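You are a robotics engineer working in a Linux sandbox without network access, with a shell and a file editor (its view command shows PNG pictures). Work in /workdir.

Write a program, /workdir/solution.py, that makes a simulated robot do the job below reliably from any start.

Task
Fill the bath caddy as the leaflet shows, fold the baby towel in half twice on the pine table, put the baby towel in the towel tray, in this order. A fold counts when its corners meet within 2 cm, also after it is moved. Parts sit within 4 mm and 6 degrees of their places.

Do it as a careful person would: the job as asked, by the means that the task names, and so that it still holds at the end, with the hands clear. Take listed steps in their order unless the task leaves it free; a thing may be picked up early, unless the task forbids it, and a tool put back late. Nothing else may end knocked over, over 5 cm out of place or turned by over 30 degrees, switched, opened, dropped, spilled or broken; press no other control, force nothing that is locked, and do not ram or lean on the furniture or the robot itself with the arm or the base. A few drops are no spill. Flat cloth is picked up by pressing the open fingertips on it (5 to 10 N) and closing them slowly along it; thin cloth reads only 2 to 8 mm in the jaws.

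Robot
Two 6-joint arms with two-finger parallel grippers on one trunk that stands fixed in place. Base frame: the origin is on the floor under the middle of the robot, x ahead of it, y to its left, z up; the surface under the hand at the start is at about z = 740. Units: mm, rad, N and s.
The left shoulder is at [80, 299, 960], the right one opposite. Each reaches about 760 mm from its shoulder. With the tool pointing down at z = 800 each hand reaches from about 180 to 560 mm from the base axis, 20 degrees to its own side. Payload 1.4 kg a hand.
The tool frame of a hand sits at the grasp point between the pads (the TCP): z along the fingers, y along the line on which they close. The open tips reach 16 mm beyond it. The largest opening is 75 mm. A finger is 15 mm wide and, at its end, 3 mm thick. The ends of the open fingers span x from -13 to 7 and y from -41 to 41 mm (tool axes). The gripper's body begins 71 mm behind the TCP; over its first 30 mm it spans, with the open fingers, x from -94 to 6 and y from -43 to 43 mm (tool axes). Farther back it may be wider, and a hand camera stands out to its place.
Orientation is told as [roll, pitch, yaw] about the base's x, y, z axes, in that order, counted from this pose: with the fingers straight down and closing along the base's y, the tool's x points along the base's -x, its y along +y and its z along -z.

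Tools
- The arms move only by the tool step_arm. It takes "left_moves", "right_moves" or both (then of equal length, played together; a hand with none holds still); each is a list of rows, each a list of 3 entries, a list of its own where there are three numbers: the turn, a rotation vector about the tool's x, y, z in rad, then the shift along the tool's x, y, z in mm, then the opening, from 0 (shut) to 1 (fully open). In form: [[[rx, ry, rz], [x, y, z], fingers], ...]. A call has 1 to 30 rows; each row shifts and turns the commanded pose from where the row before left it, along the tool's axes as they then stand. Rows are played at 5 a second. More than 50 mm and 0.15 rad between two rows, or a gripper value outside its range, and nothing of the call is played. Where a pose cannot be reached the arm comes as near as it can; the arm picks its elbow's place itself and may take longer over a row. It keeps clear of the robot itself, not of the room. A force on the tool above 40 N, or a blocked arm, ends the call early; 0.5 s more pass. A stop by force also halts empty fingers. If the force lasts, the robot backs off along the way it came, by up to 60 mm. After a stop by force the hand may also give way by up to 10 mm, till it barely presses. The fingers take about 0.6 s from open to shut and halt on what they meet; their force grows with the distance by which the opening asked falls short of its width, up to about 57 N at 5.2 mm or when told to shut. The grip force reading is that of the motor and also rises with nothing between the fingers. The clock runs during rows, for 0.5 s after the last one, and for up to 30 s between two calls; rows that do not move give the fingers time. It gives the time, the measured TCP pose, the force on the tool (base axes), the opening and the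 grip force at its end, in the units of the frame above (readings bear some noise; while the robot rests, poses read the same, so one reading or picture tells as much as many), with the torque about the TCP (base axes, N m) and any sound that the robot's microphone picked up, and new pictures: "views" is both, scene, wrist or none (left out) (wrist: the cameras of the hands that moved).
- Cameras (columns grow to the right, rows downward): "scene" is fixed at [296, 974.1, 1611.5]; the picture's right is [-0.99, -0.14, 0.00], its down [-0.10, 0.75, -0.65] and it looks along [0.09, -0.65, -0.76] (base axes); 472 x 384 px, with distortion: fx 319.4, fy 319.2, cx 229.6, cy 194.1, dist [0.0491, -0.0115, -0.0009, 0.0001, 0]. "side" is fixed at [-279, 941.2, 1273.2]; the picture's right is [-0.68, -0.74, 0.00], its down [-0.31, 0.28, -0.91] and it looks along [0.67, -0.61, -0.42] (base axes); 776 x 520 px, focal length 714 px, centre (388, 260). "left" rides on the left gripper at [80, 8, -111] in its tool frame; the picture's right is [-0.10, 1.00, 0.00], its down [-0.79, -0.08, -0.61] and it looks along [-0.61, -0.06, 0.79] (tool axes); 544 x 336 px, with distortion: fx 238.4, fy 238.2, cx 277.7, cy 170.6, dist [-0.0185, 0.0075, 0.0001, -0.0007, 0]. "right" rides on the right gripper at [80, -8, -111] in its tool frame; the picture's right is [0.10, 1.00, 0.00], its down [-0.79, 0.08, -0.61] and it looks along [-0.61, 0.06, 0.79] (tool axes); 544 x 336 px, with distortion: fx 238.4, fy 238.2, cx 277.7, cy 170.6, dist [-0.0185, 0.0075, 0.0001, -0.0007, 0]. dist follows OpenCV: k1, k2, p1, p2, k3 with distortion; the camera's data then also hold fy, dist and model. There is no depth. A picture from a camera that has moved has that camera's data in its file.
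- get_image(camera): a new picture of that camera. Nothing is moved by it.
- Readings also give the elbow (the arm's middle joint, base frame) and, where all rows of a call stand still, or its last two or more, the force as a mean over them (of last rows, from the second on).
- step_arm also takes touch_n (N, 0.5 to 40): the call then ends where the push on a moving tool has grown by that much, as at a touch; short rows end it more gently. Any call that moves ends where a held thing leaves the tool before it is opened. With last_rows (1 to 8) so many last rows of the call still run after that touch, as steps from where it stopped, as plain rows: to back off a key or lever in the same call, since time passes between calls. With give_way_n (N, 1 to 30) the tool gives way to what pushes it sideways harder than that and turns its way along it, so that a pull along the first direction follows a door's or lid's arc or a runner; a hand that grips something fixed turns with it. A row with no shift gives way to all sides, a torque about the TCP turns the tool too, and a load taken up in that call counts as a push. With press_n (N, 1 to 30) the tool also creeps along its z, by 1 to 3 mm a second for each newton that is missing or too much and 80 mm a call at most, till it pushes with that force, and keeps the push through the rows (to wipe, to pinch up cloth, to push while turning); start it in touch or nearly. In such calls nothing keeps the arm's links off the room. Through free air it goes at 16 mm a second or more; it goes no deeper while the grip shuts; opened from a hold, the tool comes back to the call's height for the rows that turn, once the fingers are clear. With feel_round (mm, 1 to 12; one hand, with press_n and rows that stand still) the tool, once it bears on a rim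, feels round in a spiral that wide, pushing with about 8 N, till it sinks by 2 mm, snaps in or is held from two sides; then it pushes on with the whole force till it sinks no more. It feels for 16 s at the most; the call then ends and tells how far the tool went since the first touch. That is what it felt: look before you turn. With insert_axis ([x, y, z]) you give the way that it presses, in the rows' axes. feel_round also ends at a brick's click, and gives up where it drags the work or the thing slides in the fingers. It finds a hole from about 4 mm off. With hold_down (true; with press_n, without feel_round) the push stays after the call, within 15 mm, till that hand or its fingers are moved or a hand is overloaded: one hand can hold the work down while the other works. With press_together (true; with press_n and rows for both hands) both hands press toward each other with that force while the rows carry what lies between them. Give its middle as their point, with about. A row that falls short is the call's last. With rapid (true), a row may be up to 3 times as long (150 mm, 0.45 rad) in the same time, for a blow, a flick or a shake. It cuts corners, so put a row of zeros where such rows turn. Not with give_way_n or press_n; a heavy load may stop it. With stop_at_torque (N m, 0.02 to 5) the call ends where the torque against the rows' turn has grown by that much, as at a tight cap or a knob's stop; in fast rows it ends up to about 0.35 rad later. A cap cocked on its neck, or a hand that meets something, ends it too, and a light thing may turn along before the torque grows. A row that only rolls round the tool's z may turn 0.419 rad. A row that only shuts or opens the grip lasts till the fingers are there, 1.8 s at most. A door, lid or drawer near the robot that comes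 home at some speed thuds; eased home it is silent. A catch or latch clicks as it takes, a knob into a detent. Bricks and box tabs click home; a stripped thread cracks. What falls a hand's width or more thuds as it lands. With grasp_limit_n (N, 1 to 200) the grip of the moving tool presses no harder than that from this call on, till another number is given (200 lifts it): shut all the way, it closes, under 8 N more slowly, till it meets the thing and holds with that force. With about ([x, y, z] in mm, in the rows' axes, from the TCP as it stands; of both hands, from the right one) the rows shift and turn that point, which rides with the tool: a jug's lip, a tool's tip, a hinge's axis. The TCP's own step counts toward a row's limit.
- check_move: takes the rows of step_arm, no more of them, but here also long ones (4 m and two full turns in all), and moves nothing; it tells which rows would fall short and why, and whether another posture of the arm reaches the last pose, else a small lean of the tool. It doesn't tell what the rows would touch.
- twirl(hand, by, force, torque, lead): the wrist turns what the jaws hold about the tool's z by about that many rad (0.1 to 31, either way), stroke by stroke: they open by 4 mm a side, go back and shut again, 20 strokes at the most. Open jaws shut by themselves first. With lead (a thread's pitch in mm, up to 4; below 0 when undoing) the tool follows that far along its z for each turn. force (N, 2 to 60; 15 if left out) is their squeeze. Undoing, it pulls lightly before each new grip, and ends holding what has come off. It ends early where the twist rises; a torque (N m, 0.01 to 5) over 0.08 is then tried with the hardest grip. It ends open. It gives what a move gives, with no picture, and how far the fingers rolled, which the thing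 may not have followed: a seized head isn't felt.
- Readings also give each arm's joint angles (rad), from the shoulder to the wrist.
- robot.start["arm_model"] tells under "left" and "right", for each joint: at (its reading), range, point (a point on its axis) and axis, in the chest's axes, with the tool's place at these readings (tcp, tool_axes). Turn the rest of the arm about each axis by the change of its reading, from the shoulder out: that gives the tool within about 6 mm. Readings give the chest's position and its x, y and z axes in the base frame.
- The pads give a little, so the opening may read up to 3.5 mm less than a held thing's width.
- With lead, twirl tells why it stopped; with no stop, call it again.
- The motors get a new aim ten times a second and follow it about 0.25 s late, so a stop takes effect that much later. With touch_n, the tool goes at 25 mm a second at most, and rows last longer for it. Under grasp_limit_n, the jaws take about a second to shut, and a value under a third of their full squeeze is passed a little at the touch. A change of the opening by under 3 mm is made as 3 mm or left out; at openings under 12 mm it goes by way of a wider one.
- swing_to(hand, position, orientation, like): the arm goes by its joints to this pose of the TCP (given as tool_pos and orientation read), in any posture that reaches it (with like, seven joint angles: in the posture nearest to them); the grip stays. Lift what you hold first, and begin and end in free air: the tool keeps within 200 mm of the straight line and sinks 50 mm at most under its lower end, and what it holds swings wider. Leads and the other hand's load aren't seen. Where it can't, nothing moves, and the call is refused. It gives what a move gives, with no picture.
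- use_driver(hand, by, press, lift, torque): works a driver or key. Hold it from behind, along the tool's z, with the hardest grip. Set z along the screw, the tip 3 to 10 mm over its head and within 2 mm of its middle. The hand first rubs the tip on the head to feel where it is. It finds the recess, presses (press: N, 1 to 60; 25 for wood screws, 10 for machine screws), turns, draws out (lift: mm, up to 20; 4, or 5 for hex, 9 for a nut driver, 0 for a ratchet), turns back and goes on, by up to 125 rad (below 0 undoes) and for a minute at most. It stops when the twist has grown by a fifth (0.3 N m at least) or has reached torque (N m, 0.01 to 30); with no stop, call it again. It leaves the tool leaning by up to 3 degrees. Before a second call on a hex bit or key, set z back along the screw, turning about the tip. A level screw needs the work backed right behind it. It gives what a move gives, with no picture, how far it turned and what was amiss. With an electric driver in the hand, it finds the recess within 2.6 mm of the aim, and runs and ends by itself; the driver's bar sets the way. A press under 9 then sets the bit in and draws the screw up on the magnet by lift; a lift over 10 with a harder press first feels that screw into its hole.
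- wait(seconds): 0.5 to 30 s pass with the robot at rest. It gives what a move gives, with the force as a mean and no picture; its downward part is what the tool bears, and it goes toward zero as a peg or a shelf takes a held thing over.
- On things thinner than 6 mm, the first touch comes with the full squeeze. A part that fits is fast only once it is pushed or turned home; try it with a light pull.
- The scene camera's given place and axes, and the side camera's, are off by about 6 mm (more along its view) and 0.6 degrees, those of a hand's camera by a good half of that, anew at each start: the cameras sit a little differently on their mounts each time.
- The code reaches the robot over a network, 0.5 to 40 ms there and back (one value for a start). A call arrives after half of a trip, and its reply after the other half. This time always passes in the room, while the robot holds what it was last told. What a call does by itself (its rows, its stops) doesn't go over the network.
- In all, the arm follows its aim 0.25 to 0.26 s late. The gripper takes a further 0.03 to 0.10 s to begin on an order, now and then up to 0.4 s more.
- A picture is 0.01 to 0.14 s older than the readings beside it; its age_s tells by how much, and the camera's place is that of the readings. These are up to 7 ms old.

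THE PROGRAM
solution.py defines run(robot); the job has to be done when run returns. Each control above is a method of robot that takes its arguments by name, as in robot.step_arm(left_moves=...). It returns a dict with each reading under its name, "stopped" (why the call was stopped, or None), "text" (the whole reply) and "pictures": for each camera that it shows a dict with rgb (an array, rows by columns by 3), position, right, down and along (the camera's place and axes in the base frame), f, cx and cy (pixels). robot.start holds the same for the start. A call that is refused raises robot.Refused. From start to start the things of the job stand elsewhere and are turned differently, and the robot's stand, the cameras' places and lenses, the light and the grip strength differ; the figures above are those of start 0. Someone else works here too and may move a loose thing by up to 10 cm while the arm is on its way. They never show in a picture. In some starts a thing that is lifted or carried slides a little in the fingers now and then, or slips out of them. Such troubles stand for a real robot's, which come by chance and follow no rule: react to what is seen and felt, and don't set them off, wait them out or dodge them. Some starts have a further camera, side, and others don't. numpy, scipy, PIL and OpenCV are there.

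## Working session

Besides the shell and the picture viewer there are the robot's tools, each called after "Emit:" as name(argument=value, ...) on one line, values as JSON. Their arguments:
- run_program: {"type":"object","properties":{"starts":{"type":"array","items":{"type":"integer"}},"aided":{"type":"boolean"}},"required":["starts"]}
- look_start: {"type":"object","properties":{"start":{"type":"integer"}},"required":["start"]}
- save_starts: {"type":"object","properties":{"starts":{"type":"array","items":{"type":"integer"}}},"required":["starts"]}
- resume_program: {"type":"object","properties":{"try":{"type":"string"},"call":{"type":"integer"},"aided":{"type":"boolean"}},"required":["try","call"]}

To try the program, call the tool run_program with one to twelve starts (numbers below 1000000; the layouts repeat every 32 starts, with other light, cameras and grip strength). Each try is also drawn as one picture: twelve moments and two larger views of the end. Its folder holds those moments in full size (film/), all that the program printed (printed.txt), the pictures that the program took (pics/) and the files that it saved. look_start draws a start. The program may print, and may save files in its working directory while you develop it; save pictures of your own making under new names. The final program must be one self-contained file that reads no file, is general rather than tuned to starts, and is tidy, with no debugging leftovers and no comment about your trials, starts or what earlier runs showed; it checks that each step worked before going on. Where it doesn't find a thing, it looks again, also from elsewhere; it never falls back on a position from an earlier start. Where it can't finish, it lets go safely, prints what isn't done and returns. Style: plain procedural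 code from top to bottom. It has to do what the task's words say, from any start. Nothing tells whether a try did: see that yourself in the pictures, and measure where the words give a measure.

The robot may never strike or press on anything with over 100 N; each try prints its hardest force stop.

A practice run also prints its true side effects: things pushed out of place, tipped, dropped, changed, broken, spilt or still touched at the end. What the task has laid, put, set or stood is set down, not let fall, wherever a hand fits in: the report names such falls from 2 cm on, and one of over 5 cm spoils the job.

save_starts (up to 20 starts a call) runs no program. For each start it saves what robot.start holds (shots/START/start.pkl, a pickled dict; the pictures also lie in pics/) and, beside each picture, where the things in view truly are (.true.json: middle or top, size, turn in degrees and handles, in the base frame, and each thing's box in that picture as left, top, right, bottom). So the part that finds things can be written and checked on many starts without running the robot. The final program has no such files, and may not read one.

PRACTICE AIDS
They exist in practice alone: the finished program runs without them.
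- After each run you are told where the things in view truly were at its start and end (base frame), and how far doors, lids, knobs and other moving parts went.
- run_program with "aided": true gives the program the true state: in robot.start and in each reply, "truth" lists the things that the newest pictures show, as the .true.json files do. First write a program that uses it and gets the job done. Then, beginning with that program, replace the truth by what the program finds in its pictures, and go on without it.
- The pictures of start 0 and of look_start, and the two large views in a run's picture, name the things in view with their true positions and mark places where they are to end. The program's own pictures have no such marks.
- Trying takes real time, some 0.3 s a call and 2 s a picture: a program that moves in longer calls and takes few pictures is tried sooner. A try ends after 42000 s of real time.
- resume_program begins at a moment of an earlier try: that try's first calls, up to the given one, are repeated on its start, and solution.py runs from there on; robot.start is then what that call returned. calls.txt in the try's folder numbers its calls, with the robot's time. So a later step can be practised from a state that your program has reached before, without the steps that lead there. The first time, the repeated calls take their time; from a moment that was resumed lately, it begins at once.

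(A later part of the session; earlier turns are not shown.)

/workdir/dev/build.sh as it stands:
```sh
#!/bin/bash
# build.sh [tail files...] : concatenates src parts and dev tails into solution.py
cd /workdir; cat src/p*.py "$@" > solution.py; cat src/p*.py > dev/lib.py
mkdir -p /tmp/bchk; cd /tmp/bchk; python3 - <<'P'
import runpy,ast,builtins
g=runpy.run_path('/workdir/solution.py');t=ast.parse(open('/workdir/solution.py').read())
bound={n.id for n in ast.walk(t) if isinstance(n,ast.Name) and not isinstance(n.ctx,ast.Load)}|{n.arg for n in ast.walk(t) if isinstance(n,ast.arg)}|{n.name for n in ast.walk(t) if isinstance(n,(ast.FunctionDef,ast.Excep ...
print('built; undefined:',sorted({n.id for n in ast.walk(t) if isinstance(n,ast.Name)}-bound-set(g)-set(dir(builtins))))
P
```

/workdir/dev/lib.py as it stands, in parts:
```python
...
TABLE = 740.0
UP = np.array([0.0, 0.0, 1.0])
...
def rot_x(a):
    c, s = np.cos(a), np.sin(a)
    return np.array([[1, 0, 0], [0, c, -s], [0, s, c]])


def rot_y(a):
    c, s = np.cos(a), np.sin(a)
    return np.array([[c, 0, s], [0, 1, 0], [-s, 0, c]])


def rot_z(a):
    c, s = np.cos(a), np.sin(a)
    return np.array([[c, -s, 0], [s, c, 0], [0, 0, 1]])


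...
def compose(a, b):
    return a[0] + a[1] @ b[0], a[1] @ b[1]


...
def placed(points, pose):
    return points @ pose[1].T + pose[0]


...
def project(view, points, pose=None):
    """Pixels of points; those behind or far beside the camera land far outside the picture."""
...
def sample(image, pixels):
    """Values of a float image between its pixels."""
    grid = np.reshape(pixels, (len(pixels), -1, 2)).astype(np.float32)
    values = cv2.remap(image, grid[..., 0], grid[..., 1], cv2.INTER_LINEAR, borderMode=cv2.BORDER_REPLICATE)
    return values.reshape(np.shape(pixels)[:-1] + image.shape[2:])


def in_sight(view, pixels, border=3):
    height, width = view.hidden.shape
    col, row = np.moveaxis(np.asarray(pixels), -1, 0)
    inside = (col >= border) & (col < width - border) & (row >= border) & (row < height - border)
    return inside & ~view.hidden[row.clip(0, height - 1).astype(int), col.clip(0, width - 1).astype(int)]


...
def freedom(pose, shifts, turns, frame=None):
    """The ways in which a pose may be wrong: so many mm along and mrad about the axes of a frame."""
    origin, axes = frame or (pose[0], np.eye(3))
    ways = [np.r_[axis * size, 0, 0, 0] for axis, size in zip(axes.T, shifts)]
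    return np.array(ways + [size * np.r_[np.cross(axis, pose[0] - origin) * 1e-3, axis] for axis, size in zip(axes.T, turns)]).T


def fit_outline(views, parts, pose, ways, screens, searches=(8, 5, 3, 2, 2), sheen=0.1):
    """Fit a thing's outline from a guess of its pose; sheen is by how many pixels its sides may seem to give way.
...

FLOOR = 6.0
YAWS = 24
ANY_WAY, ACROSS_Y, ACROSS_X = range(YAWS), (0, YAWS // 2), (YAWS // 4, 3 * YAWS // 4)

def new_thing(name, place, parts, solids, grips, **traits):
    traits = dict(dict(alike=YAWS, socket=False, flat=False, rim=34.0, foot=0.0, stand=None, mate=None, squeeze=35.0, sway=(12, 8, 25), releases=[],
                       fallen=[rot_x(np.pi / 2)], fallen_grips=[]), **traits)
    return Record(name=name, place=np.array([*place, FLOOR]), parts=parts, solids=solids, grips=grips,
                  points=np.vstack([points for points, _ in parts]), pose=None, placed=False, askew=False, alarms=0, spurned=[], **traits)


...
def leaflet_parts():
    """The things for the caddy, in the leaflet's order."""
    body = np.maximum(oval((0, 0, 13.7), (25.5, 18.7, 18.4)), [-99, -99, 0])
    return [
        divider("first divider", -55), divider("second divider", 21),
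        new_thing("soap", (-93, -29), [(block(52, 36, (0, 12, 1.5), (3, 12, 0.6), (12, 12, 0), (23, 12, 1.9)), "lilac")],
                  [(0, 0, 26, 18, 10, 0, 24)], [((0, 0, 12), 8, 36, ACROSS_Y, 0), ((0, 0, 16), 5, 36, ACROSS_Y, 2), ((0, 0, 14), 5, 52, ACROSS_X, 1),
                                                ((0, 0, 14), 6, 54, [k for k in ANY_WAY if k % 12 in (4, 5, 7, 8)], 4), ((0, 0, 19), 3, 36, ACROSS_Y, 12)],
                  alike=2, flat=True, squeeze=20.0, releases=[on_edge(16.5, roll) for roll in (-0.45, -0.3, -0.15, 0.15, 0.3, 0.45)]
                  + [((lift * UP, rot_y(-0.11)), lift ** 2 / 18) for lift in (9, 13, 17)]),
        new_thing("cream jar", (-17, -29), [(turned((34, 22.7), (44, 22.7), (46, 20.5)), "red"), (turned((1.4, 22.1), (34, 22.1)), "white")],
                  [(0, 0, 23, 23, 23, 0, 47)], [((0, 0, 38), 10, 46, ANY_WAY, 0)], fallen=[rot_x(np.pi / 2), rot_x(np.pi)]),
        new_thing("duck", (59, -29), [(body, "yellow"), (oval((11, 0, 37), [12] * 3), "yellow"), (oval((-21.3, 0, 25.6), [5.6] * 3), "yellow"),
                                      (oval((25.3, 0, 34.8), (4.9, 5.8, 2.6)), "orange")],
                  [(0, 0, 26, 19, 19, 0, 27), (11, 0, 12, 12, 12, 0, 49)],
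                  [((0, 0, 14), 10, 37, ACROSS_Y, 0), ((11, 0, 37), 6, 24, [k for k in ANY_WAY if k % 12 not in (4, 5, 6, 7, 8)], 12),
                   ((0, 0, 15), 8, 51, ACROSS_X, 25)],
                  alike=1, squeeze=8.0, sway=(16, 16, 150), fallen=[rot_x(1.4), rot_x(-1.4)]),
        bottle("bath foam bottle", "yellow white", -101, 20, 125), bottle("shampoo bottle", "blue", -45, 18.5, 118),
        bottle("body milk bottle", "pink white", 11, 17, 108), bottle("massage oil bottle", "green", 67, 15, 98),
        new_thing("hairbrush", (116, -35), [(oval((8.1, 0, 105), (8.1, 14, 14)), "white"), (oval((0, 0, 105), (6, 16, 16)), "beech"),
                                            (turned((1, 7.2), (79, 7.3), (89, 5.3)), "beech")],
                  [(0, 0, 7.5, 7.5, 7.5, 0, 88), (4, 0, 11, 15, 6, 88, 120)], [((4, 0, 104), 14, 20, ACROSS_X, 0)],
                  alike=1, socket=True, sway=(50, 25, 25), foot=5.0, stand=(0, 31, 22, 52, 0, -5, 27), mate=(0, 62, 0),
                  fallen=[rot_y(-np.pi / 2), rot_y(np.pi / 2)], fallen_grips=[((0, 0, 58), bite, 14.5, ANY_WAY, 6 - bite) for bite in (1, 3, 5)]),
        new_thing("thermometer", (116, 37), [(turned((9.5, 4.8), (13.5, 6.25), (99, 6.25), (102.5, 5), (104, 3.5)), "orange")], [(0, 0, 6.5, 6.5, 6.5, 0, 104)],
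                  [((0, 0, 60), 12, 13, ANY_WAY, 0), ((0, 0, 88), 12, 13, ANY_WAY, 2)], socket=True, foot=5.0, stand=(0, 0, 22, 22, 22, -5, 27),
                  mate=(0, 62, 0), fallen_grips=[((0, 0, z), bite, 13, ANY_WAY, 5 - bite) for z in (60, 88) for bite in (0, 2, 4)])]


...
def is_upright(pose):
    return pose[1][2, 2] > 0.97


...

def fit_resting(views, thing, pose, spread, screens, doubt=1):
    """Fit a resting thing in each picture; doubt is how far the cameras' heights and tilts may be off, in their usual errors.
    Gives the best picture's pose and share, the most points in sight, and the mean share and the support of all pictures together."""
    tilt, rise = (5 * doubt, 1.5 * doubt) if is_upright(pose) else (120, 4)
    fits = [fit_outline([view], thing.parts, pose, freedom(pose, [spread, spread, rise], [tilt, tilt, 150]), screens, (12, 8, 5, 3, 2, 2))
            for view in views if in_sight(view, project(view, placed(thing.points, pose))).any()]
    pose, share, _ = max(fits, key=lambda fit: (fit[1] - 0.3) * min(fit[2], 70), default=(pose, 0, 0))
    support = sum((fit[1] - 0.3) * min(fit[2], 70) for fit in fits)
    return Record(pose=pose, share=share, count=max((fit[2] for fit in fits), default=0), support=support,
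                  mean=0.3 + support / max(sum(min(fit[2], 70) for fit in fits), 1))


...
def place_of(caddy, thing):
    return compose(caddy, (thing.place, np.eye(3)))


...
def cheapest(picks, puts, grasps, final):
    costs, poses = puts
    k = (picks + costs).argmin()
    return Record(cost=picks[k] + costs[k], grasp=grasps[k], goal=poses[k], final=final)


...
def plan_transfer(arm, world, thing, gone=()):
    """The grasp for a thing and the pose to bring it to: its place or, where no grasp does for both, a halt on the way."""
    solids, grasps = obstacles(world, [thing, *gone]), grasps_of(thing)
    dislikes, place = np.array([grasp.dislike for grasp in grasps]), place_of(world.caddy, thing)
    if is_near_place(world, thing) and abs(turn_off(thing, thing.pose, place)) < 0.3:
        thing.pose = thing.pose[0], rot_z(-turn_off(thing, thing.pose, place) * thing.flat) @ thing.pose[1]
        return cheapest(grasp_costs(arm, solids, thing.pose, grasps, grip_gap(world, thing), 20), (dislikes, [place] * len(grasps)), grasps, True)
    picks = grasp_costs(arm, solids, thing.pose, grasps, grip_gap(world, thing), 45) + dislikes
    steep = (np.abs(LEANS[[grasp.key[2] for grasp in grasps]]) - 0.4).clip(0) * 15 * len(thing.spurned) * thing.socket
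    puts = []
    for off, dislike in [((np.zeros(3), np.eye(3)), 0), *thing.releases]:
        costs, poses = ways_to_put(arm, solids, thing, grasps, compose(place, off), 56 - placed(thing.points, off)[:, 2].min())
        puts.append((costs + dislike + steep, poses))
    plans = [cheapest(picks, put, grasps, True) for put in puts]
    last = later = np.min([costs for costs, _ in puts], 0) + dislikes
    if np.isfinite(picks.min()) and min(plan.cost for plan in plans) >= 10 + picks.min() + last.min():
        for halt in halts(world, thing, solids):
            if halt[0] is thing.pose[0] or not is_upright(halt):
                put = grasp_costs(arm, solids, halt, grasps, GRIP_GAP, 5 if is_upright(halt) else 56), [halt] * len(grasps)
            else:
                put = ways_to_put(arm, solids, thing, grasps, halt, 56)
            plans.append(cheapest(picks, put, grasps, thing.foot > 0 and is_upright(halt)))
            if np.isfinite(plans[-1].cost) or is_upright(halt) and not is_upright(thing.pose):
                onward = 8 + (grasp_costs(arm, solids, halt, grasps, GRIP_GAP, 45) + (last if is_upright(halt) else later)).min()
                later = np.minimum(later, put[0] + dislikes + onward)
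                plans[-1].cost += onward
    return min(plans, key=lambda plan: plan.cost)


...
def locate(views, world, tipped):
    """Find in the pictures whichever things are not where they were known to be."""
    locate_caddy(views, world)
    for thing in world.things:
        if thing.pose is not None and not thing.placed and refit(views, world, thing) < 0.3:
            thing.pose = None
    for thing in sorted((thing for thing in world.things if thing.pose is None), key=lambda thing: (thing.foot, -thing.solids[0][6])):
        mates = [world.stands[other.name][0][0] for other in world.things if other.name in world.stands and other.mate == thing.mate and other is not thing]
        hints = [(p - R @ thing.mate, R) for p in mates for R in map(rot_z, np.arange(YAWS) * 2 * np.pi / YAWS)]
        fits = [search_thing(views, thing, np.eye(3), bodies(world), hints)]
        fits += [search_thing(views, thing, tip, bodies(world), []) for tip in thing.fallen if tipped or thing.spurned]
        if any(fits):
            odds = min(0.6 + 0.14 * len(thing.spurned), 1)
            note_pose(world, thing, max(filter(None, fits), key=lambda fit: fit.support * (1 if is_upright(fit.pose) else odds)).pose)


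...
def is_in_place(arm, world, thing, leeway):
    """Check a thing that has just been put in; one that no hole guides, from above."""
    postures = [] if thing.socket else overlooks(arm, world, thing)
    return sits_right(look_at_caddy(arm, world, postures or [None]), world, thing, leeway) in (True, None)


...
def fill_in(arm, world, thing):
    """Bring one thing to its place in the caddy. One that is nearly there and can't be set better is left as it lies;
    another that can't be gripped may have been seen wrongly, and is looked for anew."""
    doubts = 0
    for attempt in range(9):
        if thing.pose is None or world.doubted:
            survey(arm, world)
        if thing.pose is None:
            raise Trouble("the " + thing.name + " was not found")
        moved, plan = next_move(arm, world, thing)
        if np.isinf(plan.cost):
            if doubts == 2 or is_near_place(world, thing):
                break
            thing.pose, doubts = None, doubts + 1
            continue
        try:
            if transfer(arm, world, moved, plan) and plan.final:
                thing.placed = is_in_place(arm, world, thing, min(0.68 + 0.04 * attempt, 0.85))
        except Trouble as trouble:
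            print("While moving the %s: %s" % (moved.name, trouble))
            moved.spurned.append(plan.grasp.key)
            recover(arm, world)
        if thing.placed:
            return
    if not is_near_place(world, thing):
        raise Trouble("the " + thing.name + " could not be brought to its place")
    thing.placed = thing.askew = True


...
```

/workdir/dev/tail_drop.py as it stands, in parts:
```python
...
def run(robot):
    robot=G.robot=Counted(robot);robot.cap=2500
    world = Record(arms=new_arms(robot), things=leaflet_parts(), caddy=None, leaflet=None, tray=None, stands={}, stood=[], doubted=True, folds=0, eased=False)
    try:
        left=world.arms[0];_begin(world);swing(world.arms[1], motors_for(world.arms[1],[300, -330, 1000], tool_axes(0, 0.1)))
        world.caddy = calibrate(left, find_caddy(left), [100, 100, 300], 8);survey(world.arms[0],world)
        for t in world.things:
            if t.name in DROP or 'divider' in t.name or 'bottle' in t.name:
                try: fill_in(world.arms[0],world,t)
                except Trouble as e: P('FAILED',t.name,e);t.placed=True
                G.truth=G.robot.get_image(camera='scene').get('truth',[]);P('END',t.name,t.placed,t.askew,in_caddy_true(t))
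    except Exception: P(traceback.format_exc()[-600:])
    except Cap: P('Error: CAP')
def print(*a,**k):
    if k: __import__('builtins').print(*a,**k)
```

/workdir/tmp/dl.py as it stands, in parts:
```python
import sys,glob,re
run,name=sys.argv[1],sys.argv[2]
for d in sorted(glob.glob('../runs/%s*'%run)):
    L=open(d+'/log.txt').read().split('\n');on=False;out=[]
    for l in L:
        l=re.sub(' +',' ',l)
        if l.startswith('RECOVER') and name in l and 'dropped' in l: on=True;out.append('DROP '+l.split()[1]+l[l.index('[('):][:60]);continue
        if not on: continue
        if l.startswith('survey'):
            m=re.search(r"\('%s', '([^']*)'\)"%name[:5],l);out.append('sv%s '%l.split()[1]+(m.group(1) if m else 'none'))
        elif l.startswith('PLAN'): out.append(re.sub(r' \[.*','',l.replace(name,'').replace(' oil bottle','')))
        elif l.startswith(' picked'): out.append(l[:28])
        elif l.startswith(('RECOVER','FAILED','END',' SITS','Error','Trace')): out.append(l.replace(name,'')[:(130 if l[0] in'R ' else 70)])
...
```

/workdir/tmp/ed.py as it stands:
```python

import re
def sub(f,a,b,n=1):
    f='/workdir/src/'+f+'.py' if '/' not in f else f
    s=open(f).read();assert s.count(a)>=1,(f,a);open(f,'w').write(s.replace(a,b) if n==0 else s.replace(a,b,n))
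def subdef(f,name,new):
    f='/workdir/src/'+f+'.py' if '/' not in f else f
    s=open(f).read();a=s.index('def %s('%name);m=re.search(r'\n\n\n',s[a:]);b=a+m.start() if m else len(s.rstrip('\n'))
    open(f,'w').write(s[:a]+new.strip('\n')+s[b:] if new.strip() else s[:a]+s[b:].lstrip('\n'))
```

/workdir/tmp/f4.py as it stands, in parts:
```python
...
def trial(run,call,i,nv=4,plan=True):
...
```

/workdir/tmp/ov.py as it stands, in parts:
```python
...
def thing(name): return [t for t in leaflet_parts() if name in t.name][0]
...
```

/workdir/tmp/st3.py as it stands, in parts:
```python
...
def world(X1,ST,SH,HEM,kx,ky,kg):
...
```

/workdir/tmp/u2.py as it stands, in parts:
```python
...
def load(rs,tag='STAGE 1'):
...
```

```bash
cd /workdir/tmp && python3 - <<'E'
from ed import *
subdef('p4_things','fit_resting','''
def fit_fallen(view, thing, pose, spread, screens):
    """Fit a thing that lies on its side. The thermometer's ends differ only by its grey tip."""
    axis = pose[1][:, 2]
    frame = placed(thing.points.mean(0), pose), rot_z(np.arctan2(axis[1], axis[0]))
    ways = freedom(pose, [spread, spread, 1.5], [200, 40 if thing.socket else 200, 150], frame)
    pose, share, count = fit_outline([view], thing.parts, pose, ways, screens, WIDE_SEARCH)
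    if thing.name == "thermometer":
        ends = [pose, compose(pose, (113.5 * UP, rot_x(np.pi)))]
        tips = [project(view, placed(np.outer([2, 4, 6, 8], UP), end)) for end in ends]
        if in_sight(view, np.vstack(tips)).all():
            pose = ends[np.argmin([sample(view.hsv[1], tip).min() for tip in tips])]
    return (pose[0] + max(TABLE - placed(thing.points, pose)[:, 2].min(), 0) * UP, pose[1]), share, count


def fit_resting(views, thing, pose, spread, screens, doubt=1):
    """Fit a resting thing in each picture; doubt is how far the cameras' heights and tilts may be off, in their usual errors.
    Gives the best picture's pose and share, the most points in sight, and the mean share and the support of all pictures together."""
    ways = freedom(pose, [spread, spread, 1.5 * doubt], [5 * doubt, 5 * doubt, 150])
    fits = [fit_outline([view], thing.parts, pose, ways, screens, WIDE_SEARCH) if is_upright(pose) else fit_fallen(view, thing, pose, spread, screens)
            for view in views if in_sight(view, project(view, placed(thing.points, pose))).any()]
    pose, share, _ = max(fits, key=lambda fit: (fit[1] - 0.3) * min(fit[2], 70), default=(pose, 0, 0))
    support = sum((fit[1] - 0.3) * min(fit[2], 70) for fit in fits)
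    return Record(pose=pose, share=share, count=max((fit[2] for fit in fits), default=0), support=support,
                  mean=0.3 + support / max(sum(min(fit[2], 70) for fit in fits), 1))
''')
sub('p4_things','FLOOR = 6.0\n','FLOOR = 6.0\nWIDE_SEARCH = (12, 8, 5, 3, 2, 2)\n')
sub('p4_things','fallen=[rot_x(1.4), rot_x(-1.4)]','fallen=[rot_x(1.8), rot_x(-1.8)]')
sub('p4_things','fallen=[rot_y(-np.pi / 2), rot_y(np.pi / 2)], fallen_grips','fallen=[rot_y(-1.55), rot_y(1.48)], fallen_grips')
sub('p5_plan','''    plans = [cheapest(picks, put, grasps, True) for put in puts]
''','''    plans = [cheapest(picks + 25 * (not is_upright(thing.pose) and not thing.foot), put, grasps, True) for put in puts]
''')
sub('p5_plan','''where no grasp does for both, a halt on the way."""''','''where no grasp does for both, a halt on the way.
    What has fallen over and can stand is rather stood up first."""''')
sub('p6_caddy','''        hints = [(p - R @ thing.mate, R) for p in mates for R in map(rot_z, np.arange(YAWS) * 2 * np.pi / YAWS)]
''','''        turns = [rot_z(2 * np.pi * k / YAWS) for k in range(YAWS)]
        hints = [(p - R @ thing.mate, R) for p in mates for R in turns]
        hints += [compose(place_of(world.caddy, thing), (0 * UP, R)) for R in turns[:YAWS // thing.alike] if thing.brought]
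''')
sub('p4_things','pose=None, placed=False,','pose=None, brought=False, placed=False,')
sub('p6_caddy','''                thing.placed = is_in_place(arm, world, thing, min(0.68''','''                thing.brought, thing.placed = True, is_in_place(arm, world, thing, min(0.68''')
E
../dev/build.sh; cat > f5.py <<'E'
from f4 import *
k=int(sys.argv[1])
C=[('429',193,4),('430',168,4),('416',531,8),('422',419,8),('416',889,9),('418',574,9),('422',843,9),('429',541,9),('430',517,9),('433',719,9),('416',964,10),('418',746,10),('422',917,10),('430',591,10),('433',955,10),('429',643,10)]
for r,n,i in C[k::2]: trial('139_start'+r,n,i)
E
(timeout 570 python3 f5.py 0 > o9.txt 2>&1 &  timeout 570 python3 f5.py 1 > o10.txt 2>&1; wait); cat o9.txt o10.txt | sort -k2,2
```

```text
built; undefined: []
139_start429 duck err [-4. -1.  2.] up [ 0.19 -0.88 -0.43] true tilt 127/115 yaw 108.0/99 inf
139_start430 duck err [2. 3. 2.] up [ 0.1  -0.96 -0.27] true tilt 105/105 yaw -66.0/-67 inf
139_start416 hairbr err [ 164. -157.   57.] up [-0.  0.  1.] true tilt 87/0 yaw 28.0/96 inf
139_start418 hairbr err [-72. -17.  -2.] up [0.99 0.13 0.03] true tilt 83/88 yaw 80.0/142 inf
139_start422 hairbr err [-8. -1.  2.] up [ 0.93  0.38 -0.  ] true tilt 90/90 yaw 7.0/14 F17(g2 l-1.0)
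139_start429 hairbr err [-4.  6.  0.] up [ 0.99 -0.11 -0.  ] true tilt 86/90 yaw 122.0/127 F16(g2 l-1.0)
139_start430 hairbr err [-29.  -3.   2.] up [0.96 0.27 0.03] true tilt 90/88 yaw -19.0/16 inf
139_start433 hairbr err [0. 7. 2.] up [1.   0.08 0.02] true tilt 90/88 yaw 95.0/-61 F15(g2 l-0.7)
139_start416 massag err [ 5.  3. -0.] up [-0.07  1.   -0.01] true tilt 90/90 yaw -83.0/-83 U14(g0 l-0.7) F2(g0 l-0.2)
139_start422 massag err [ 0.  2. -0.] up [-0.05  1.    0.  ] true tilt 90/89 yaw 101.0/-78 U11(g0 l-0.7) F0(g0 l0.0)
139_start416 thermo err [6. 1. 1.] up [-0.13  0.99 -0.04] true tilt 90/92 yaw 97.0/97 L33(g3 l2.3) F16(g3 l1.1)
139_start418 thermo err [ 9.  0. -1.] up [ 0.01 -1.    0.  ] true tilt 90/89 yaw -170.0/-170 F29(g2 l1.2)
139_start422 thermo err [-1.  1. -1.] up [-0.01  1.    0.  ] true tilt 90/89 yaw -97.0/-96 F13(g3 l-0.8)
139_start430 thermo err [ -9.   9. -10.] up [-0.  1. -0.] true tilt 77/90 yaw -83.0/92 L25(g4 l1.8) F14(g3 l1.0)
139_start433 thermo err [-2. -0. -1.] up [0. 1. 0.] true tilt 90/89 yaw -79.0/101 L25(g4 l1.9) F15(g3 l-0.9)
139_start429 thermometer none
```

```bash
cd /workdir && sed -i "s/if t.name in DROP or 'divider' in t.name or 'bottle' in t.name:/if t.name in DROP or 'milk' in t.name:/" dev/tail_drop.py && dev/build.sh dev/common.py dev/spy.py dev/spyt.py dev/tail_drop.py
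```

```text
built; undefined: ['RESUME']
```

Emit:
run_program(starts=[448,450,454,461,462,465], aided=true)

```text
start 448: the program ran to its end; ended at 1925 s after 939 calls; force stops 0; side effects: none; picture: runs/140_start448/film.png
truly, at the start (base frame, mm): bath caddy middle [535.0, 350.0, 760.0], turned -96.0 degrees; bath foam bottle middle [329.0, 742.0, 802.0], turned -82.0 degrees; shampoo bottle middle [398.0, 497.0, 799.0], turned 45.0 degrees; body milk bottle middle [586.0, 595.0, 794.0], turned -105.0 degrees; massage oil bottle middle [407.0, 654.0, 789.0], turned -15.0 degrees; caddy divider middle [275.0, 595.0, 769.0], turned -67.0 degrees; caddy divider middle [296.0, 547.0, 769.0], turned -67.0 degrees; baby soap middle [467.0, 604.0, 752.0], turned -3.0 degrees; cream jar middle [325.0, 388.0, 763.0], turned 55.0 degrees; little duck middle [311.0, 294.0, 764.0], turned -144.0 degrees; baby hairbrush middle [286.0, 206.0, 805.0], turned -85.0 degrees; bath thermometer middle [348.0, 215.0, 797.0], turned -85.0 degrees; baby towel middle [433.0, 47.0, 745.0], its own corners [[263.0, 175.0, 743.0], [266.0, -84.0, 743.0], [602.0, -59.0, 743.0], [602.0, 167.0, 743.0]], 95% lying open; pine table top [595.0, 200.0, 740.0], turned -90.0 degrees; towel tray top [487.0, -239.0, 744.0], turned -77.0 degrees; slotted block middle [286.0, 571.0, 750.0], turned -67.0 degrees
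truly, at the end (base frame, mm): bath caddy middle [532.0, 351.0, 760.0], turned -97.0 degrees; bath foam bottle middle [329.0, 742.0, 803.0], turned -82.0 degrees; shampoo bottle middle [437.0, 474.0, 773.0], turned 80.0 degrees; body milk bottle middle [572.0, 335.0, 800.0], turned -110.0 degrees; massage oil bottle middle [565.0, 279.0, 795.0], turned 58.0 degrees; caddy divider middle [255.0, 584.0, 769.0], turned -69.0 degrees; caddy divider middle [296.0, 544.0, 769.0], turned -69.0 degrees; baby soap middle [465.0, 603.0, 752.0], turned -4.0 degrees; cream jar middle [325.0, 388.0, 763.0], turned 55.0 degrees; little duck middle [496.0, 295.0, 770.0], turned -97.0 degrees; baby hairbrush middle [395.0, 305.0, 750.0], turned 11.0 degrees; bath thermometer middle [553.0, 234.0, 798.0], turned -1.0 degrees; baby towel middle [433.0, 47.0, 745.0], its own corners [[263.0, 175.0, 743.0], [266.0, -84.0, 743.0], [602.0, -59.0, 743.0], [602.0, 167.0, 743.0]], 95% lying open; pine table top [595.0, 200.0, 740.0], turned -90.0 degrees; towel tray top [487.0, -239.0, 744.0], turned -77.0 degrees; caddy leaflet middle [756.0, 479.0, 873.0], turned -93.0 degrees

start 450: the program ran to its end; ended at 1205 s after 667 calls; force stops 1, the hardest at 49 N; side effects: none; picture: runs/140_start450/film.png
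truly, at the start (base frame, mm): bath caddy middle [464.0, 318.0, 760.0], turned -92.0 degrees; bath foam bottle middle [516.0, 555.0, 802.0], turned -66.0 degrees; shampoo bottle middle [469.0, 700.0, 799.0], turned 146.0 degrees; body milk bottle middle [608.0, 455.0, 794.0], turned -162.0 degrees; massage oil bottle middle [320.0, 694.0, 789.0], turned 178.0 degrees; caddy divider middle [361.0, 597.0, 769.0], turned -87.0 degrees; caddy divider middle [364.0, 545.0, 769.0], turned -87.0 degrees; baby soap middle [285.0, 625.0, 752.0], turned -90.0 degrees; cream jar middle [309.0, 470.0, 763.0], turned -91.0 degrees; little duck middle [300.0, 370.0, 764.0], turned 152.0 degrees; baby hairbrush middle [275.0, 222.0, 805.0], turned -104.0 degrees; bath thermometer middle [336.0, 210.0, 797.0], turned -104.0 degrees; baby towel middle [433.0, 31.0, 745.0], its own corners [[263.0, 159.0, 743.0], [266.0, -101.0, 743.0], [602.0, -75.0, 743.0], [602.0, 152.0, 743.0]], 94% lying open; pine table top [595.0, 200.0, 740.0], turned -90.0 degrees; towel tray top [483.0, -239.0, 744.0], turned -100.0 degrees; brush block middle [306.0, 217.0, 756.0], turned -104.0 degrees
truly, at the end (base frame, mm): bath caddy middle [464.0, 318.0, 760.0], turned -92.0 degrees; bath foam bottle middle [516.0, 555.0, 802.0], turned -66.0 degrees; shampoo bottle middle [469.0, 700.0, 799.0], turned 146.0 degrees; body milk bottle middle [504.0, 304.0, 800.0], turned -174.0 degrees; massage oil bottle middle [502.0, 248.0, 795.0], turned 23.0 degrees; caddy divider middle [361.0, 596.0, 769.0], turned -86.0 degrees; caddy divider middle [364.0, 544.0, 769.0], turned -87.0 degrees; baby soap middle [281.0, 620.0, 752.0], turned -89.0 degrees; cream jar middle [309.0, 470.0, 763.0], turned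 -91.0 degrees; little duck middle [434.0, 260.0, 770.0], turned -92.0 degrees; baby hairbrush middle [446.0, 136.0, 755.0], turned -47.0 degrees; bath thermometer middle [497.0, 202.0, 798.0], turned 129.0 degrees; baby towel middle [433.0, 30.0, 745.0], its own corners [[263.0, 159.0, 743.0], [266.0, -101.0, 743.0], [602.0, -75.0, 743.0], [600.0, 152.0, 743.0]], 94% lying open; pine table top [595.0, 200.0, 740.0], turned -90.0 degrees; towel tray top [483.0, -239.0, 744.0], turned -100.0 degrees; brush block middle [309.0, 216.0, 756.0], turned -104.0 degrees

start 454: the program ran to its end; ended at 1061 s after 625 calls; force stops 0; side effects: none; picture: runs/140_start454/film.png
truly, at the start (base frame, mm): bath caddy middle [474.0, 358.0, 760.0], turned 83.0 degrees; bath foam bottle middle [594.0, 589.0, 802.0], turned 166.0 degrees; shampoo bottle middle [546.0, 655.0, 799.0], turned 29.0 degrees; body milk bottle middle [494.0, 732.0, 794.0], turned -86.0 degrees; massage oil bottle middle [499.0, 593.0, 789.0], turned 119.0 degrees; caddy divider middle [320.0, 660.0, 769.0], turned -79.0 degrees; caddy divider middle [329.0, 609.0, 769.0], turned -79.0 degrees; baby soap middle [233.0, 658.0, 752.0], turned -117.0 degrees; cream jar middle [298.0, 346.0, 763.0], turned 42.0 degrees; little duck middle [308.0, 445.0, 764.0], turned -141.0 degrees; baby hairbrush middle [270.0, 245.0, 805.0], turned -118.0 degrees; bath thermometer middle [326.0, 218.0, 797.0], turned -118.0 degrees; baby towel middle [410.0, 50.0, 745.0], its own corners [[241.0, 178.0, 743.0], [243.0, -81.0, 743.0], [579.0, -56.0, 743.0], [579.0, 169.0, 743.0]], 97% lying open; pine table top [595.0, 200.0, 740.0], turned -90.0 degrees; towel tray top [469.0, -255.0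, 744.0], turned -92.0 degrees; brush block middle [298.0, 232.0, 756.0], turned -118.0 degrees
truly, at the end (base frame, mm): bath caddy middle [474.0, 358.0, 760.0], turned 83.0 degrees; bath foam bottle middle [594.0, 589.0, 802.0], turned 166.0 degrees; shampoo bottle middle [546.0, 655.0, 799.0], turned 29.0 degrees; body milk bottle middle [437.0, 373.0, 800.0], turned -106.0 degrees; massage oil bottle middle [443.0, 429.0, 795.0], turned -154.0 degrees; caddy divider middle [320.0, 660.0, 769.0], turned -79.0 degrees; caddy divider middle [329.0, 609.0, 769.0], turned -79.0 degrees; baby soap middle [233.0, 658.0, 752.0], turned -117.0 degrees; cream jar middle [298.0, 346.0, 763.0], turned 42.0 degrees; little duck middle [509.0, 412.0, 770.0], turned 83.0 degrees; baby hairbrush middle [522.0, 472.0, 806.0], turned 83.0 degrees; bath thermometer middle [452.0, 477.0, 798.0], turned 159.0 degrees; baby towel middle [410.0, 50.0, 745.0], its own corners [[241.0, 178.0, 743.0], [243.0, -81.0, 743.0], [579.0, -56.0, 743.0], [579.0, 169.0, 743.0]], 97% lying open; pine table top [595.0, 200.0, 740.0], turned -90.0 degrees; towel tray top [469.0, -255.0, 744.0], turned -92.0 degrees; slotted block middle [325.0, 635.0, 750.0], turned -79.0 degrees

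start 461: the program ran to its end; ended at 1029 s after 548 calls; force stops 0; side effects: none; picture: runs/140_start461/film.png
truly, at the start (base frame, mm): bath caddy middle [523.0, 329.0, 760.0], turned -89.0 degrees; bath foam bottle middle [334.0, 729.0, 802.0], turned 113.0 degrees; shampoo bottle middle [331.0, 396.0, 799.0], turned 178.0 degrees; body milk bottle middle [492.0, 525.0, 794.0], turned -52.0 degrees; massage oil bottle middle [508.0, 679.0, 789.0], turned 55.0 degrees; caddy divider middle [405.0, 575.0, 769.0], turned -114.0 degrees; caddy divider middle [383.0, 528.0, 769.0], turned -114.0 degrees; baby soap middle [250.0, 404.0, 752.0], turned -63.0 degrees; cream jar middle [346.0, 315.0, 763.0], turned 126.0 degrees; little duck middle [618.0, 634.0, 764.0], turned 151.0 degrees; baby hairbrush middle [309.0, 217.0, 805.0], turned -78.0 degrees; bath thermometer middle [369.0, 233.0, 797.0], turned -78.0 degrees; baby towel middle [425.0, 51.0, 745.0], its own corners [[259.0, 183.0, 743.0], [255.0, -76.0, 743.0], [591.0, -59.0, 743.0], [597.0, 167.0, 743.0]], 95% lying open; pine table top [595.0, 200.0, 740.0], turned -90.0 degrees; towel tray top [503.0, -244.0, 744.0], turned -106.0 degrees; brush block middle [339.0, 226.0, 756.0], turned -78.0 degrees
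truly, at the end (base frame, mm): bath caddy middle [522.0, 329.0, 760.0], turned -89.0 degrees; bath foam bottle middle [334.0, 729.0, 802.0], turned 113.0 degrees; shampoo bottle middle [329.0, 390.0, 799.0], turned -133.0 degrees; body milk bottle middle [564.0, 319.0, 800.0], turned -68.0 degrees; massage oil bottle middle [575.0, 589.0, 755.0], turned -105.0 degrees; caddy divider middle [404.0, 575.0, 769.0], turned -114.0 degrees; caddy divider middle [383.0, 527.0, 769.0], turned -114.0 degrees; baby soap middle [250.0, 404.0, 752.0], turned -63.0 degrees; cream jar middle [346.0, 315.0, 763.0], turned 126.0 degrees; little duck middle [350.0, 624.0, 754.0], turned 110.0 degrees; baby hairbrush middle [454.0, 641.0, 748.0], turned -113.0 degrees; bath thermometer middle [562.0, 216.0, 798.0], turned -163.0 degrees; baby towel middle [425.0, 51.0, 745.0], its own corners [[259.0, 183.0, 743.0], [255.0, -76.0, 743.0], [591.0, -59.0, 743.0], [597.0, 167.0, 743.0]], 95% lying open; pine table top [595.0, 200.0, 740.0], turned -90.0 degrees; towel tray top [503.0, -244.0, 744.0], turned -106.0 degrees; brush block middle [342.0, 225.0, 756.0], turned -76.0 degrees

start 462: the program ran to its end; ended at 913 s after 511 calls; force stops 0; side effects: none; picture: runs/140_start462/film.png
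truly, at the start (base frame, mm): bath caddy middle [459.0, 358.0, 760.0], turned -90.0 degrees; bath foam bottle middle [450.0, 593.0, 802.0], turned -7.0 degrees; shampoo bottle middle [599.0, 280.0, 799.0], turned -53.0 degrees; body milk bottle middle [704.0, 597.0, 794.0], turned -14.0 degrees; massage oil bottle middle [530.0, 577.0, 789.0], turned 54.0 degrees; caddy divider middle [353.0, 660.0, 769.0], turned -70.0 degrees; caddy divider middle [371.0, 611.0, 769.0], turned -70.0 degrees; baby soap middle [262.0, 690.0, 752.0], turned -71.0 degrees; cream jar middle [367.0, 543.0, 763.0], turned -175.0 degrees; little duck middle [263.0, 345.0, 764.0], turned -36.0 degrees; baby hairbrush middle [252.0, 247.0, 805.0], turned -108.0 degrees; bath thermometer middle [312.0, 230.0, 797.0], turned -108.0 degrees; baby towel middle [408.0, 41.0, 745.0], its own corners [[239.0, 170.0, 743.0], [240.0, -89.0, 743.0], [576.0, -66.0, 743.0], [578.0, 160.0, 743.0]], 96% lying open; pine table top [595.0, 200.0, 740.0], turned -90.0 degrees; towel tray top [365.0, -214.0, 744.0], turned -97.0 degrees; brush block middle [282.0, 240.0, 756.0], turned -108.0 degrees
truly, at the end (base frame, mm): bath caddy middle [459.0, 358.0, 760.0], turned -90.0 degrees; bath foam bottle middle [550.0, 534.0, 802.0], turned -13.0 degrees; shampoo bottle middle [599.0, 280.0, 799.0], turned -53.0 degrees; body milk bottle middle [498.0, 345.0, 800.0], turned -55.0 degrees; massage oil bottle middle [499.0, 290.0, 795.0], turned 69.0 degrees; caddy divider middle [353.0, 661.0, 769.0], turned -70.0 degrees; caddy divider middle [370.0, 612.0, 769.0], turned -70.0 degrees; baby soap middle [262.0, 690.0, 752.0], turned -71.0 degrees; cream jar middle [280.0, 474.0, 763.0], turned -152.0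 degrees; little duck middle [431.0, 297.0, 770.0], turned -91.0 degrees; baby hairbrush middle [430.0, 604.0, 751.0], turned -30.0 degrees; bath thermometer middle [410.0, 632.0, 759.0], turned -121.0 degrees; baby towel middle [408.0, 41.0, 745.0], its own corners [[239.0, 170.0, 743.0], [240.0, -89.0, 743.0], [576.0, -66.0, 743.0], [578.0, 160.0, 743.0]], 96% lying open; pine table top [595.0, 200.0, 740.0], turned -90.0 degrees; towel tray top [365.0, -214.0, 744.0], turned -97.0 degrees; towel tray middle [365.0, -214.0, 754.0], turned -97.0 degrees

start 465: the program ran to its end; ended at 1189 s after 582 calls; force stops 0; side effects: none; picture: runs/140_start465/film.png
truly, at the start (base frame, mm): bath caddy middle [519.0, 284.0, 760.0], turned 97.0 degrees; bath foam bottle middle [575.0, 479.0, 802.0], turned -32.0 degrees; shampoo bottle middle [468.0, 512.0, 799.0], turned 53.0 degrees; body milk bottle middle [409.0, 594.0, 794.0], turned 105.0 degrees; massage oil bottle middle [341.0, 575.0, 789.0], turned 155.0 degrees; caddy divider middle [335.0, 464.0, 769.0], turned -91.0 degrees; caddy divider middle [334.0, 412.0, 769.0], turned -91.0 degrees; baby soap middle [256.0, 406.0, 752.0], turned -69.0 degrees; cream jar middle [243.0, 310.0, 763.0], turned -121.0 degrees; little duck middle [371.0, 298.0, 764.0], turned 44.0 degrees; baby hairbrush middle [268.0, 189.0, 805.0], turned -85.0 degrees; bath thermometer middle [330.0, 197.0, 797.0], turned -85.0 degrees; baby towel middle [410.0, 0.0, 745.0], its own corners [[241.0, 128.0, 743.0], [243.0, -131.0, 743.0], [579.0, -106.0, 743.0], [579.0, 119.0, 743.0]], 97% lying open; pine table top [595.0, 150.0, 740.0], turned -90.0 degrees; towel tray top [455.0, -301.0, 744.0],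 turned -88.0 degrees; brush block middle [299.0, 194.0, 756.0], turned -85.0 degrees
truly, at the end (base frame, mm): bath caddy middle [519.0, 284.0, 760.0], turned 97.0 degrees; bath foam bottle middle [575.0, 479.0, 802.0], turned -32.0 degrees; shampoo bottle middle [468.0, 512.0, 799.0], turned 53.0 degrees; body milk bottle middle [479.0, 291.0, 800.0], turned 65.0 degrees; massage oil bottle middle [472.0, 346.0, 795.0], turned -101.0 degrees; caddy divider middle [335.0, 464.0, 769.0], turned -91.0 degrees; caddy divider middle [335.0, 412.0, 769.0], turned -91.0 degrees; baby soap middle [256.0, 406.0, 752.0], turned -69.0 degrees; cream jar middle [243.0, 310.0, 763.0], turned -121.0 degrees; little duck middle [439.0, 644.0, 755.0], turned 44.0 degrees; baby hairbrush middle [255.0, 567.0, 748.0], turned -132.0 degrees; bath thermometer middle [470.0, 395.0, 798.0], turned 58.0 degrees; baby towel middle [410.0, 0.0, 745.0], its own corners [[241.0, 128.0, 743.0], [243.0, -131.0, 743.0], [579.0, -106.0, 743.0], [579.0, 119.0, 743.0]], 97% lying open; pine table top [595.0, 150.0, 740.0], turned -90.0 degrees; towel tray top [455.0, -301.0, 744.0], turned -88.0 degrees; slotted block middle [335.0, 438.0, 750.0], turned -91.0 degrees
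```

```bash
cd /workdir/tmp && grep -h "^END" ../runs/140*/log.txt | grep -v milk | sed 's/True False TRUE//' | sort | cut -c1-80; for n in duck massage; do echo "## $n"; python3 dl.py 140 $n | grep -v "^45[04] \|^462" | cut -c1-700; done; python3 dl.py 140 hairbrush | grep "^448\|^450" | cut -c1-1000; grep -h "Trace\|Error" ../runs/140*/log.txt
```

```text
END duck  off [ 0.   1.  -0.5] yaw 0 tilt 0
END duck  off [ 1.   1.  -0.5] yaw -1 tilt 0
END duck  off [ 1.3  0.1 -0.5] yaw 0 tilt 0
END duck  off [-1.1  0.8 -0.5] yaw 0 tilt 0
END duck  off [-357.  -138.8  -16.5] yaw -161 tilt 127
END duck  off [308.1  64.5 -15.5] yaw -53 tilt 105
END hairbrush  off [ -60.2 -103.6  -56. ] yaw -79 tilt 90
END hairbrush  off [ 0.9  2.4 -0. ] yaw 0 tilt 1
END hairbrush  off [ 63.5  23.4 -51. ] yaw 45 tilt 90
END hairbrush  off [-365.    6.  -55.] yaw 60 tilt 86
END hairbrush  off [-432.2  -28.5  -58. ] yaw -22 tilt 87
END hairbrush  off [189.1 255.1 -58. ] yaw 170 tilt 86
END massage oil bottle  off [ 0.3 -0.9  0. ] yaw 0 tilt 0
END massage oil bottle  off [ 1. -0.  0.] yaw 0 tilt 0
END massage oil bottle  off [-0.3 -0.6  0. ] yaw 0 tilt 0
END massage oil bottle  off [-326.1   16.5  -40. ] yaw 0 tilt 90
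END massage oil bottle  off [1.1 1.3 0. ] yaw 0 tilt 0
END massage oil bottle  off [1.6 0.4 0. ] yaw 0 tilt 0
END thermometer  off [ 0.1 -1.9  0. ] yaw 0 tilt 2
END thermometer  off [-0.6 -0.7  0. ] yaw 0 tilt 0
END thermometer  off [-1.2  0.   0. ] yaw 0 tilt 0
END thermometer  off [-2.3  1.   0. ] yaw 0 tilt 2
END thermometer  off [-2.4 -1.9  0. ] yaw 0 tilt 5
END thermometer  off [-390.  -86.  -39.] yaw 0 tilt 99
## duck
448 DROP 91[([492.0, 711.0, 764.0], 0, -114.0)] | sv111 e3,3,0 y-1 t0/0 | PLAN 111  final c6 (0, 12) l0.7 |  picked 124 True w 33.1 ['s0 | END  True False TRUE off [ 1.3 0.1 -0.5] yaw 0 tilt 0
461 DROP 92[([350.0, 624.0, 754.0], 127, 110.0)] | sv112 e-4,-2,2 y-9 t116/127 | PLAN 112  final cinf (0, 0) l-2.6 | sv129 e-4,0,2 y-9 t115/127 | PLAN 129  final cinf (0, 0) l-2.6 | sv146 e-4,-1,3 y-8 t115/127 | PLAN 146  final cinf (0, 0) l-2.6 | FAILED  the  could not be brought to its place | END  True False TRUE off [-357. -138.8 -16.5] yaw -161 tilt 127
465 DROP 70[([439.0, 644.0, 755.0], 105, 44.0)] | sv90 e2,3,1 y-1 t108/105 | PLAN 90  final cinf (0, 0) l-2.6 | sv107 e4,2,1 y3 t103/105 | PLAN 107  final cinf (0, 0) l-2.6 | sv124 e4,1,1 y3 t103/105 | PLAN 124  final cinf (0, 0) l-2.6 | FAILED  the  could not be brought to its place | END  True False TRUE off [308.1 64.5 -15.5] yaw -53 tilt 105
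## massage
448 DROP 234[([514.0, 643.0, 755.0], 90, -87.0)] | sv254 e3,3,-0 t90/90 | PLAN 254  |  picked 270 True w 28.7 ['s0 | PLAN 285  |  picked 298 True w 29.1 ['s0 | PLAN 312  |  picked 325 True w 28.9 ['s0 | PLAN 342  final c3 (0, 11) l-0.2 |  picked 355 True w 28.7 ['s0 |  SITS 392  oil bottle True s0.59 n59 (array([1., 1., 0.]), 180, 't0') TRUE off [1.1 1.3 0. ] yaw 0 tilt 0 | END  oil bottle True False TRUE off [1.1 1.3 0. ] yaw 0 tilt 0
461 DROP 212[([575.0, 589.0, 755.0], 90, -105.0)] | sv232 e-2,2,0 t89/90 | PLAN 232 shampoo bottle |  picked 243 True w 33.1 ['s0 | PLAN 246  final cinf (0, 0) l-2.6 | sv263 e1,2,0 t90/90 | PLAN 263 shampoo bottle |  picked 276 True w 34.8 ['s0 | PLAN 279 shampoo bottle |  picked 292 True w 34.8 ['s0 | PLAN 295 shampoo bottle |  picked 308 True w 34.6 ['s0 | PLAN 322 shampoo bottle |  picked 335 True w 34.8 ['s0 | PLAN 338 shampoo bottle |  picked 353 True w 34.3 ['s0 | PLAN 356 shampoo bottle |  picked 369 True w 34.1 ['s0 | FAILED  oil bottle the  oil bottle could not be brought to its place | END  oil bottle True False TRUE off [-326.1 16.5 -40. ] yaw 0 tilt 90
465 DROP 193[([383.0, 332.0, 755.0], 90, 98.0)] | sv213 e-2,5,0 t91/90 | PLAN 213  |  picked 227 True w 29.0 ['s0 | PLAN 242  |  picked 256 True w 28.8 ['s0 | PLAN 271  |  picked 284 True w 22.0 ['s0 | RECOVER 290  oil bottle stopped in row 5 (left hand): the held thing left the tool; the commanded pose is now the [338.5 346.5 857 | sv310 e1,3,-1 t90/90 | PLAN 310  |  picked 323 True w 28.8 ['s0 | PLAN 339  final c0 (0, 10) l0.0 |  picked 352 True w 29.0 ['s0 |  SITS 380  oil bottle True s0.58 n66 (array([ 0.5, -1.2, -0.1]), 151, 't1') TRUE off [ 0.3 -0.9 0. ] yaw 0 tilt 0 | END  oil bottle True False TRUE off [ 0.3 -0.9 0. ] yaw 0 tilt 0
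448 DROP 412[([347.0, 641.0, 759.0], 81, 23.0)] | sv432 e6,9,-7 y66 t88/81 | PLAN 432  final c16 (3, 0) l-1.1 |  picked 447 False w 28.0 ['s | sv464 e-2,7,0 y-151 t89/89 | PLAN 464  final c18 (2, 0) l-1.1 | RECOVER 472  the hand did not get to its goal [320.3 669.2 791.4] [([342.0, 656.0, 751.0], 89, 122.0)] | sv492 e-2,3,-0 y1 t89/89 | PLAN 492  |  picked 507 True w 13.7 ['s0 | PLAN 524  final c16 (2, 10) l1.2 |  picked 535 False w 27.7 ['s | sv552 e-40,-57,1 y75 t89/90 | PLAN 552  final cinf (0, 6) l-2.0 | sv569 e-40,-58,1 y85 t89/90 | PLAN 569  final cinf (0, 6) l-2.0 | sv586 e-29,-75,2 y116 t89/90 | PLAN 586  final cinf (0, 6) l-2.0 | FAILED  the  could not be brought to its place | END  True False TRUE off [ -60.2 -103.6 -56. ] yaw -79 tilt 90
450 DROP 374[([336.0, 675.0, 750.0], 90, 156.0)] | sv394 e4,3,2 y-52 t88/90 | PLAN 394  final c13 (3, 0) l-0.8 | RECOVER 411  stopped in row 1 (left hand): the force on the tool passed its limit at 49 N (the readings [336.2 673.3 760.3] [([335 | sv434 e2,4,2 y-0 t88/90 | PLAN 434  final c15 (2, 23) l-0.7 |  picked 448 True w 13.6 ['s0 |  SITS 503  False s0.15 n88 None TRUE off [ 63.5 23.4 -51. ] yaw 45 tilt 90 | sv520 e62,30,-5 y-118 t85/90 | PLAN 520  final cinf (0, 6) l-2.0 | sv537 e66,32,-5 y-173 t85/90 | PLAN 537  final cinf (0, 6) l-2.0 | sv554 e64,31,-5 y-136 t85/90 | PLAN 554  final cinf (0, 6) l-2.0 | FAILED  the  could not be brought to its place | END  True False TRUE off [ 63.5 23.4 -51. ] yaw 45 tilt 90
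```

```bash
cd /workdir/tmp && cat > mv.py <<'E'
import sys,glob,re,pickle,numpy as np
for d in sorted(glob.glob('../runs/%s*'%sys.argv[1])):
    ks=sorted(int(re.findall(r'v(\d+).pkl',f)[0]) for f in glob.glob(d+'/v*.pkl'));last={}
    for k in ks:
        for x in pickle.load(open(d+'/v%d.pkl'%k,'rb'))[1]:
            if any(a in x['name'] for a in sys.argv[2:]) and 'centre' in x:
                if x['name'] in last and np.linalg.norm(np.subtract(x['centre'],last[x['name']][1]))>4: print(d[-3:],x['name'],last[x['name']],k,x['centre'])
                last[x['name']]=(k,x['centre'])
E
python3 mv.py 140_start448 shampoo slotted; grep "^PLAN\|^RECOVER" ../runs/140_start448/log.txt | tail -12 | cut -c1-160
```

```text
448 shampoo bottle (702, [398.0, 497.0, 799.0]) 705 [411.0, 494.0, 801.0]
448 shampoo bottle (705, [411.0, 494.0, 801.0]) 709 [437.0, 473.0, 773.0]
RECOVER 608 thermometer dropped [366.1 639.5 871.2] [([397.0, 683.0, 747.0], 90, 116.0)]
PLAN 628 thermometer [431.  282.3 753.5] c26 (4, 18) l1.9 [355.4 661.4 753.5]
PLAN 694 thermometer final c11 (0, 6) l-0.8 [432.8 279.7 766.2]
RECOVER 745 thermometer the hand did not get to its goal [552.7 221.8 849.5] [([563.0, 235.0, 820.0], 5, -7.0)]
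PLAN 798 thermometer [387.9 419.6 746.3] c41 (3, 18) l2.0 [568.2 229.7 746.3]
RECOVER 806 thermometer the hand did not get to its goal [590.1 222.7 797.6] [([564.0, 234.0, 798.0], 7, -8.0)]
PLAN 826 thermometer [418.9 277.1 746.2] c54 (6, 18) l2.0 [546.4 232.2 746.2]
PLAN 857 thermometer [412.6 275.5 746.2] c58 (2, 18) l2.0 [568.  229.6 746.2]
PLAN 887 thermometer [413.1 275.6 746.2] c69 (3, 18) l2.0 [565.8 229.2 746.2]
RECOVER 897 thermometer the hand did not get to its goal [596.  222.8 795.2] [([564.0, 233.0, 799.0], 8, -4.0)]
PLAN 917 thermometer [415.8 291.2 746.3] c79 (5, 19) l2.0 [552.7 233.  746.3]
PLAN 920 thermometer [387.2 419.4 746.3] c85 (5, 18) l2.0 [539.9 262.1 746.3]
```

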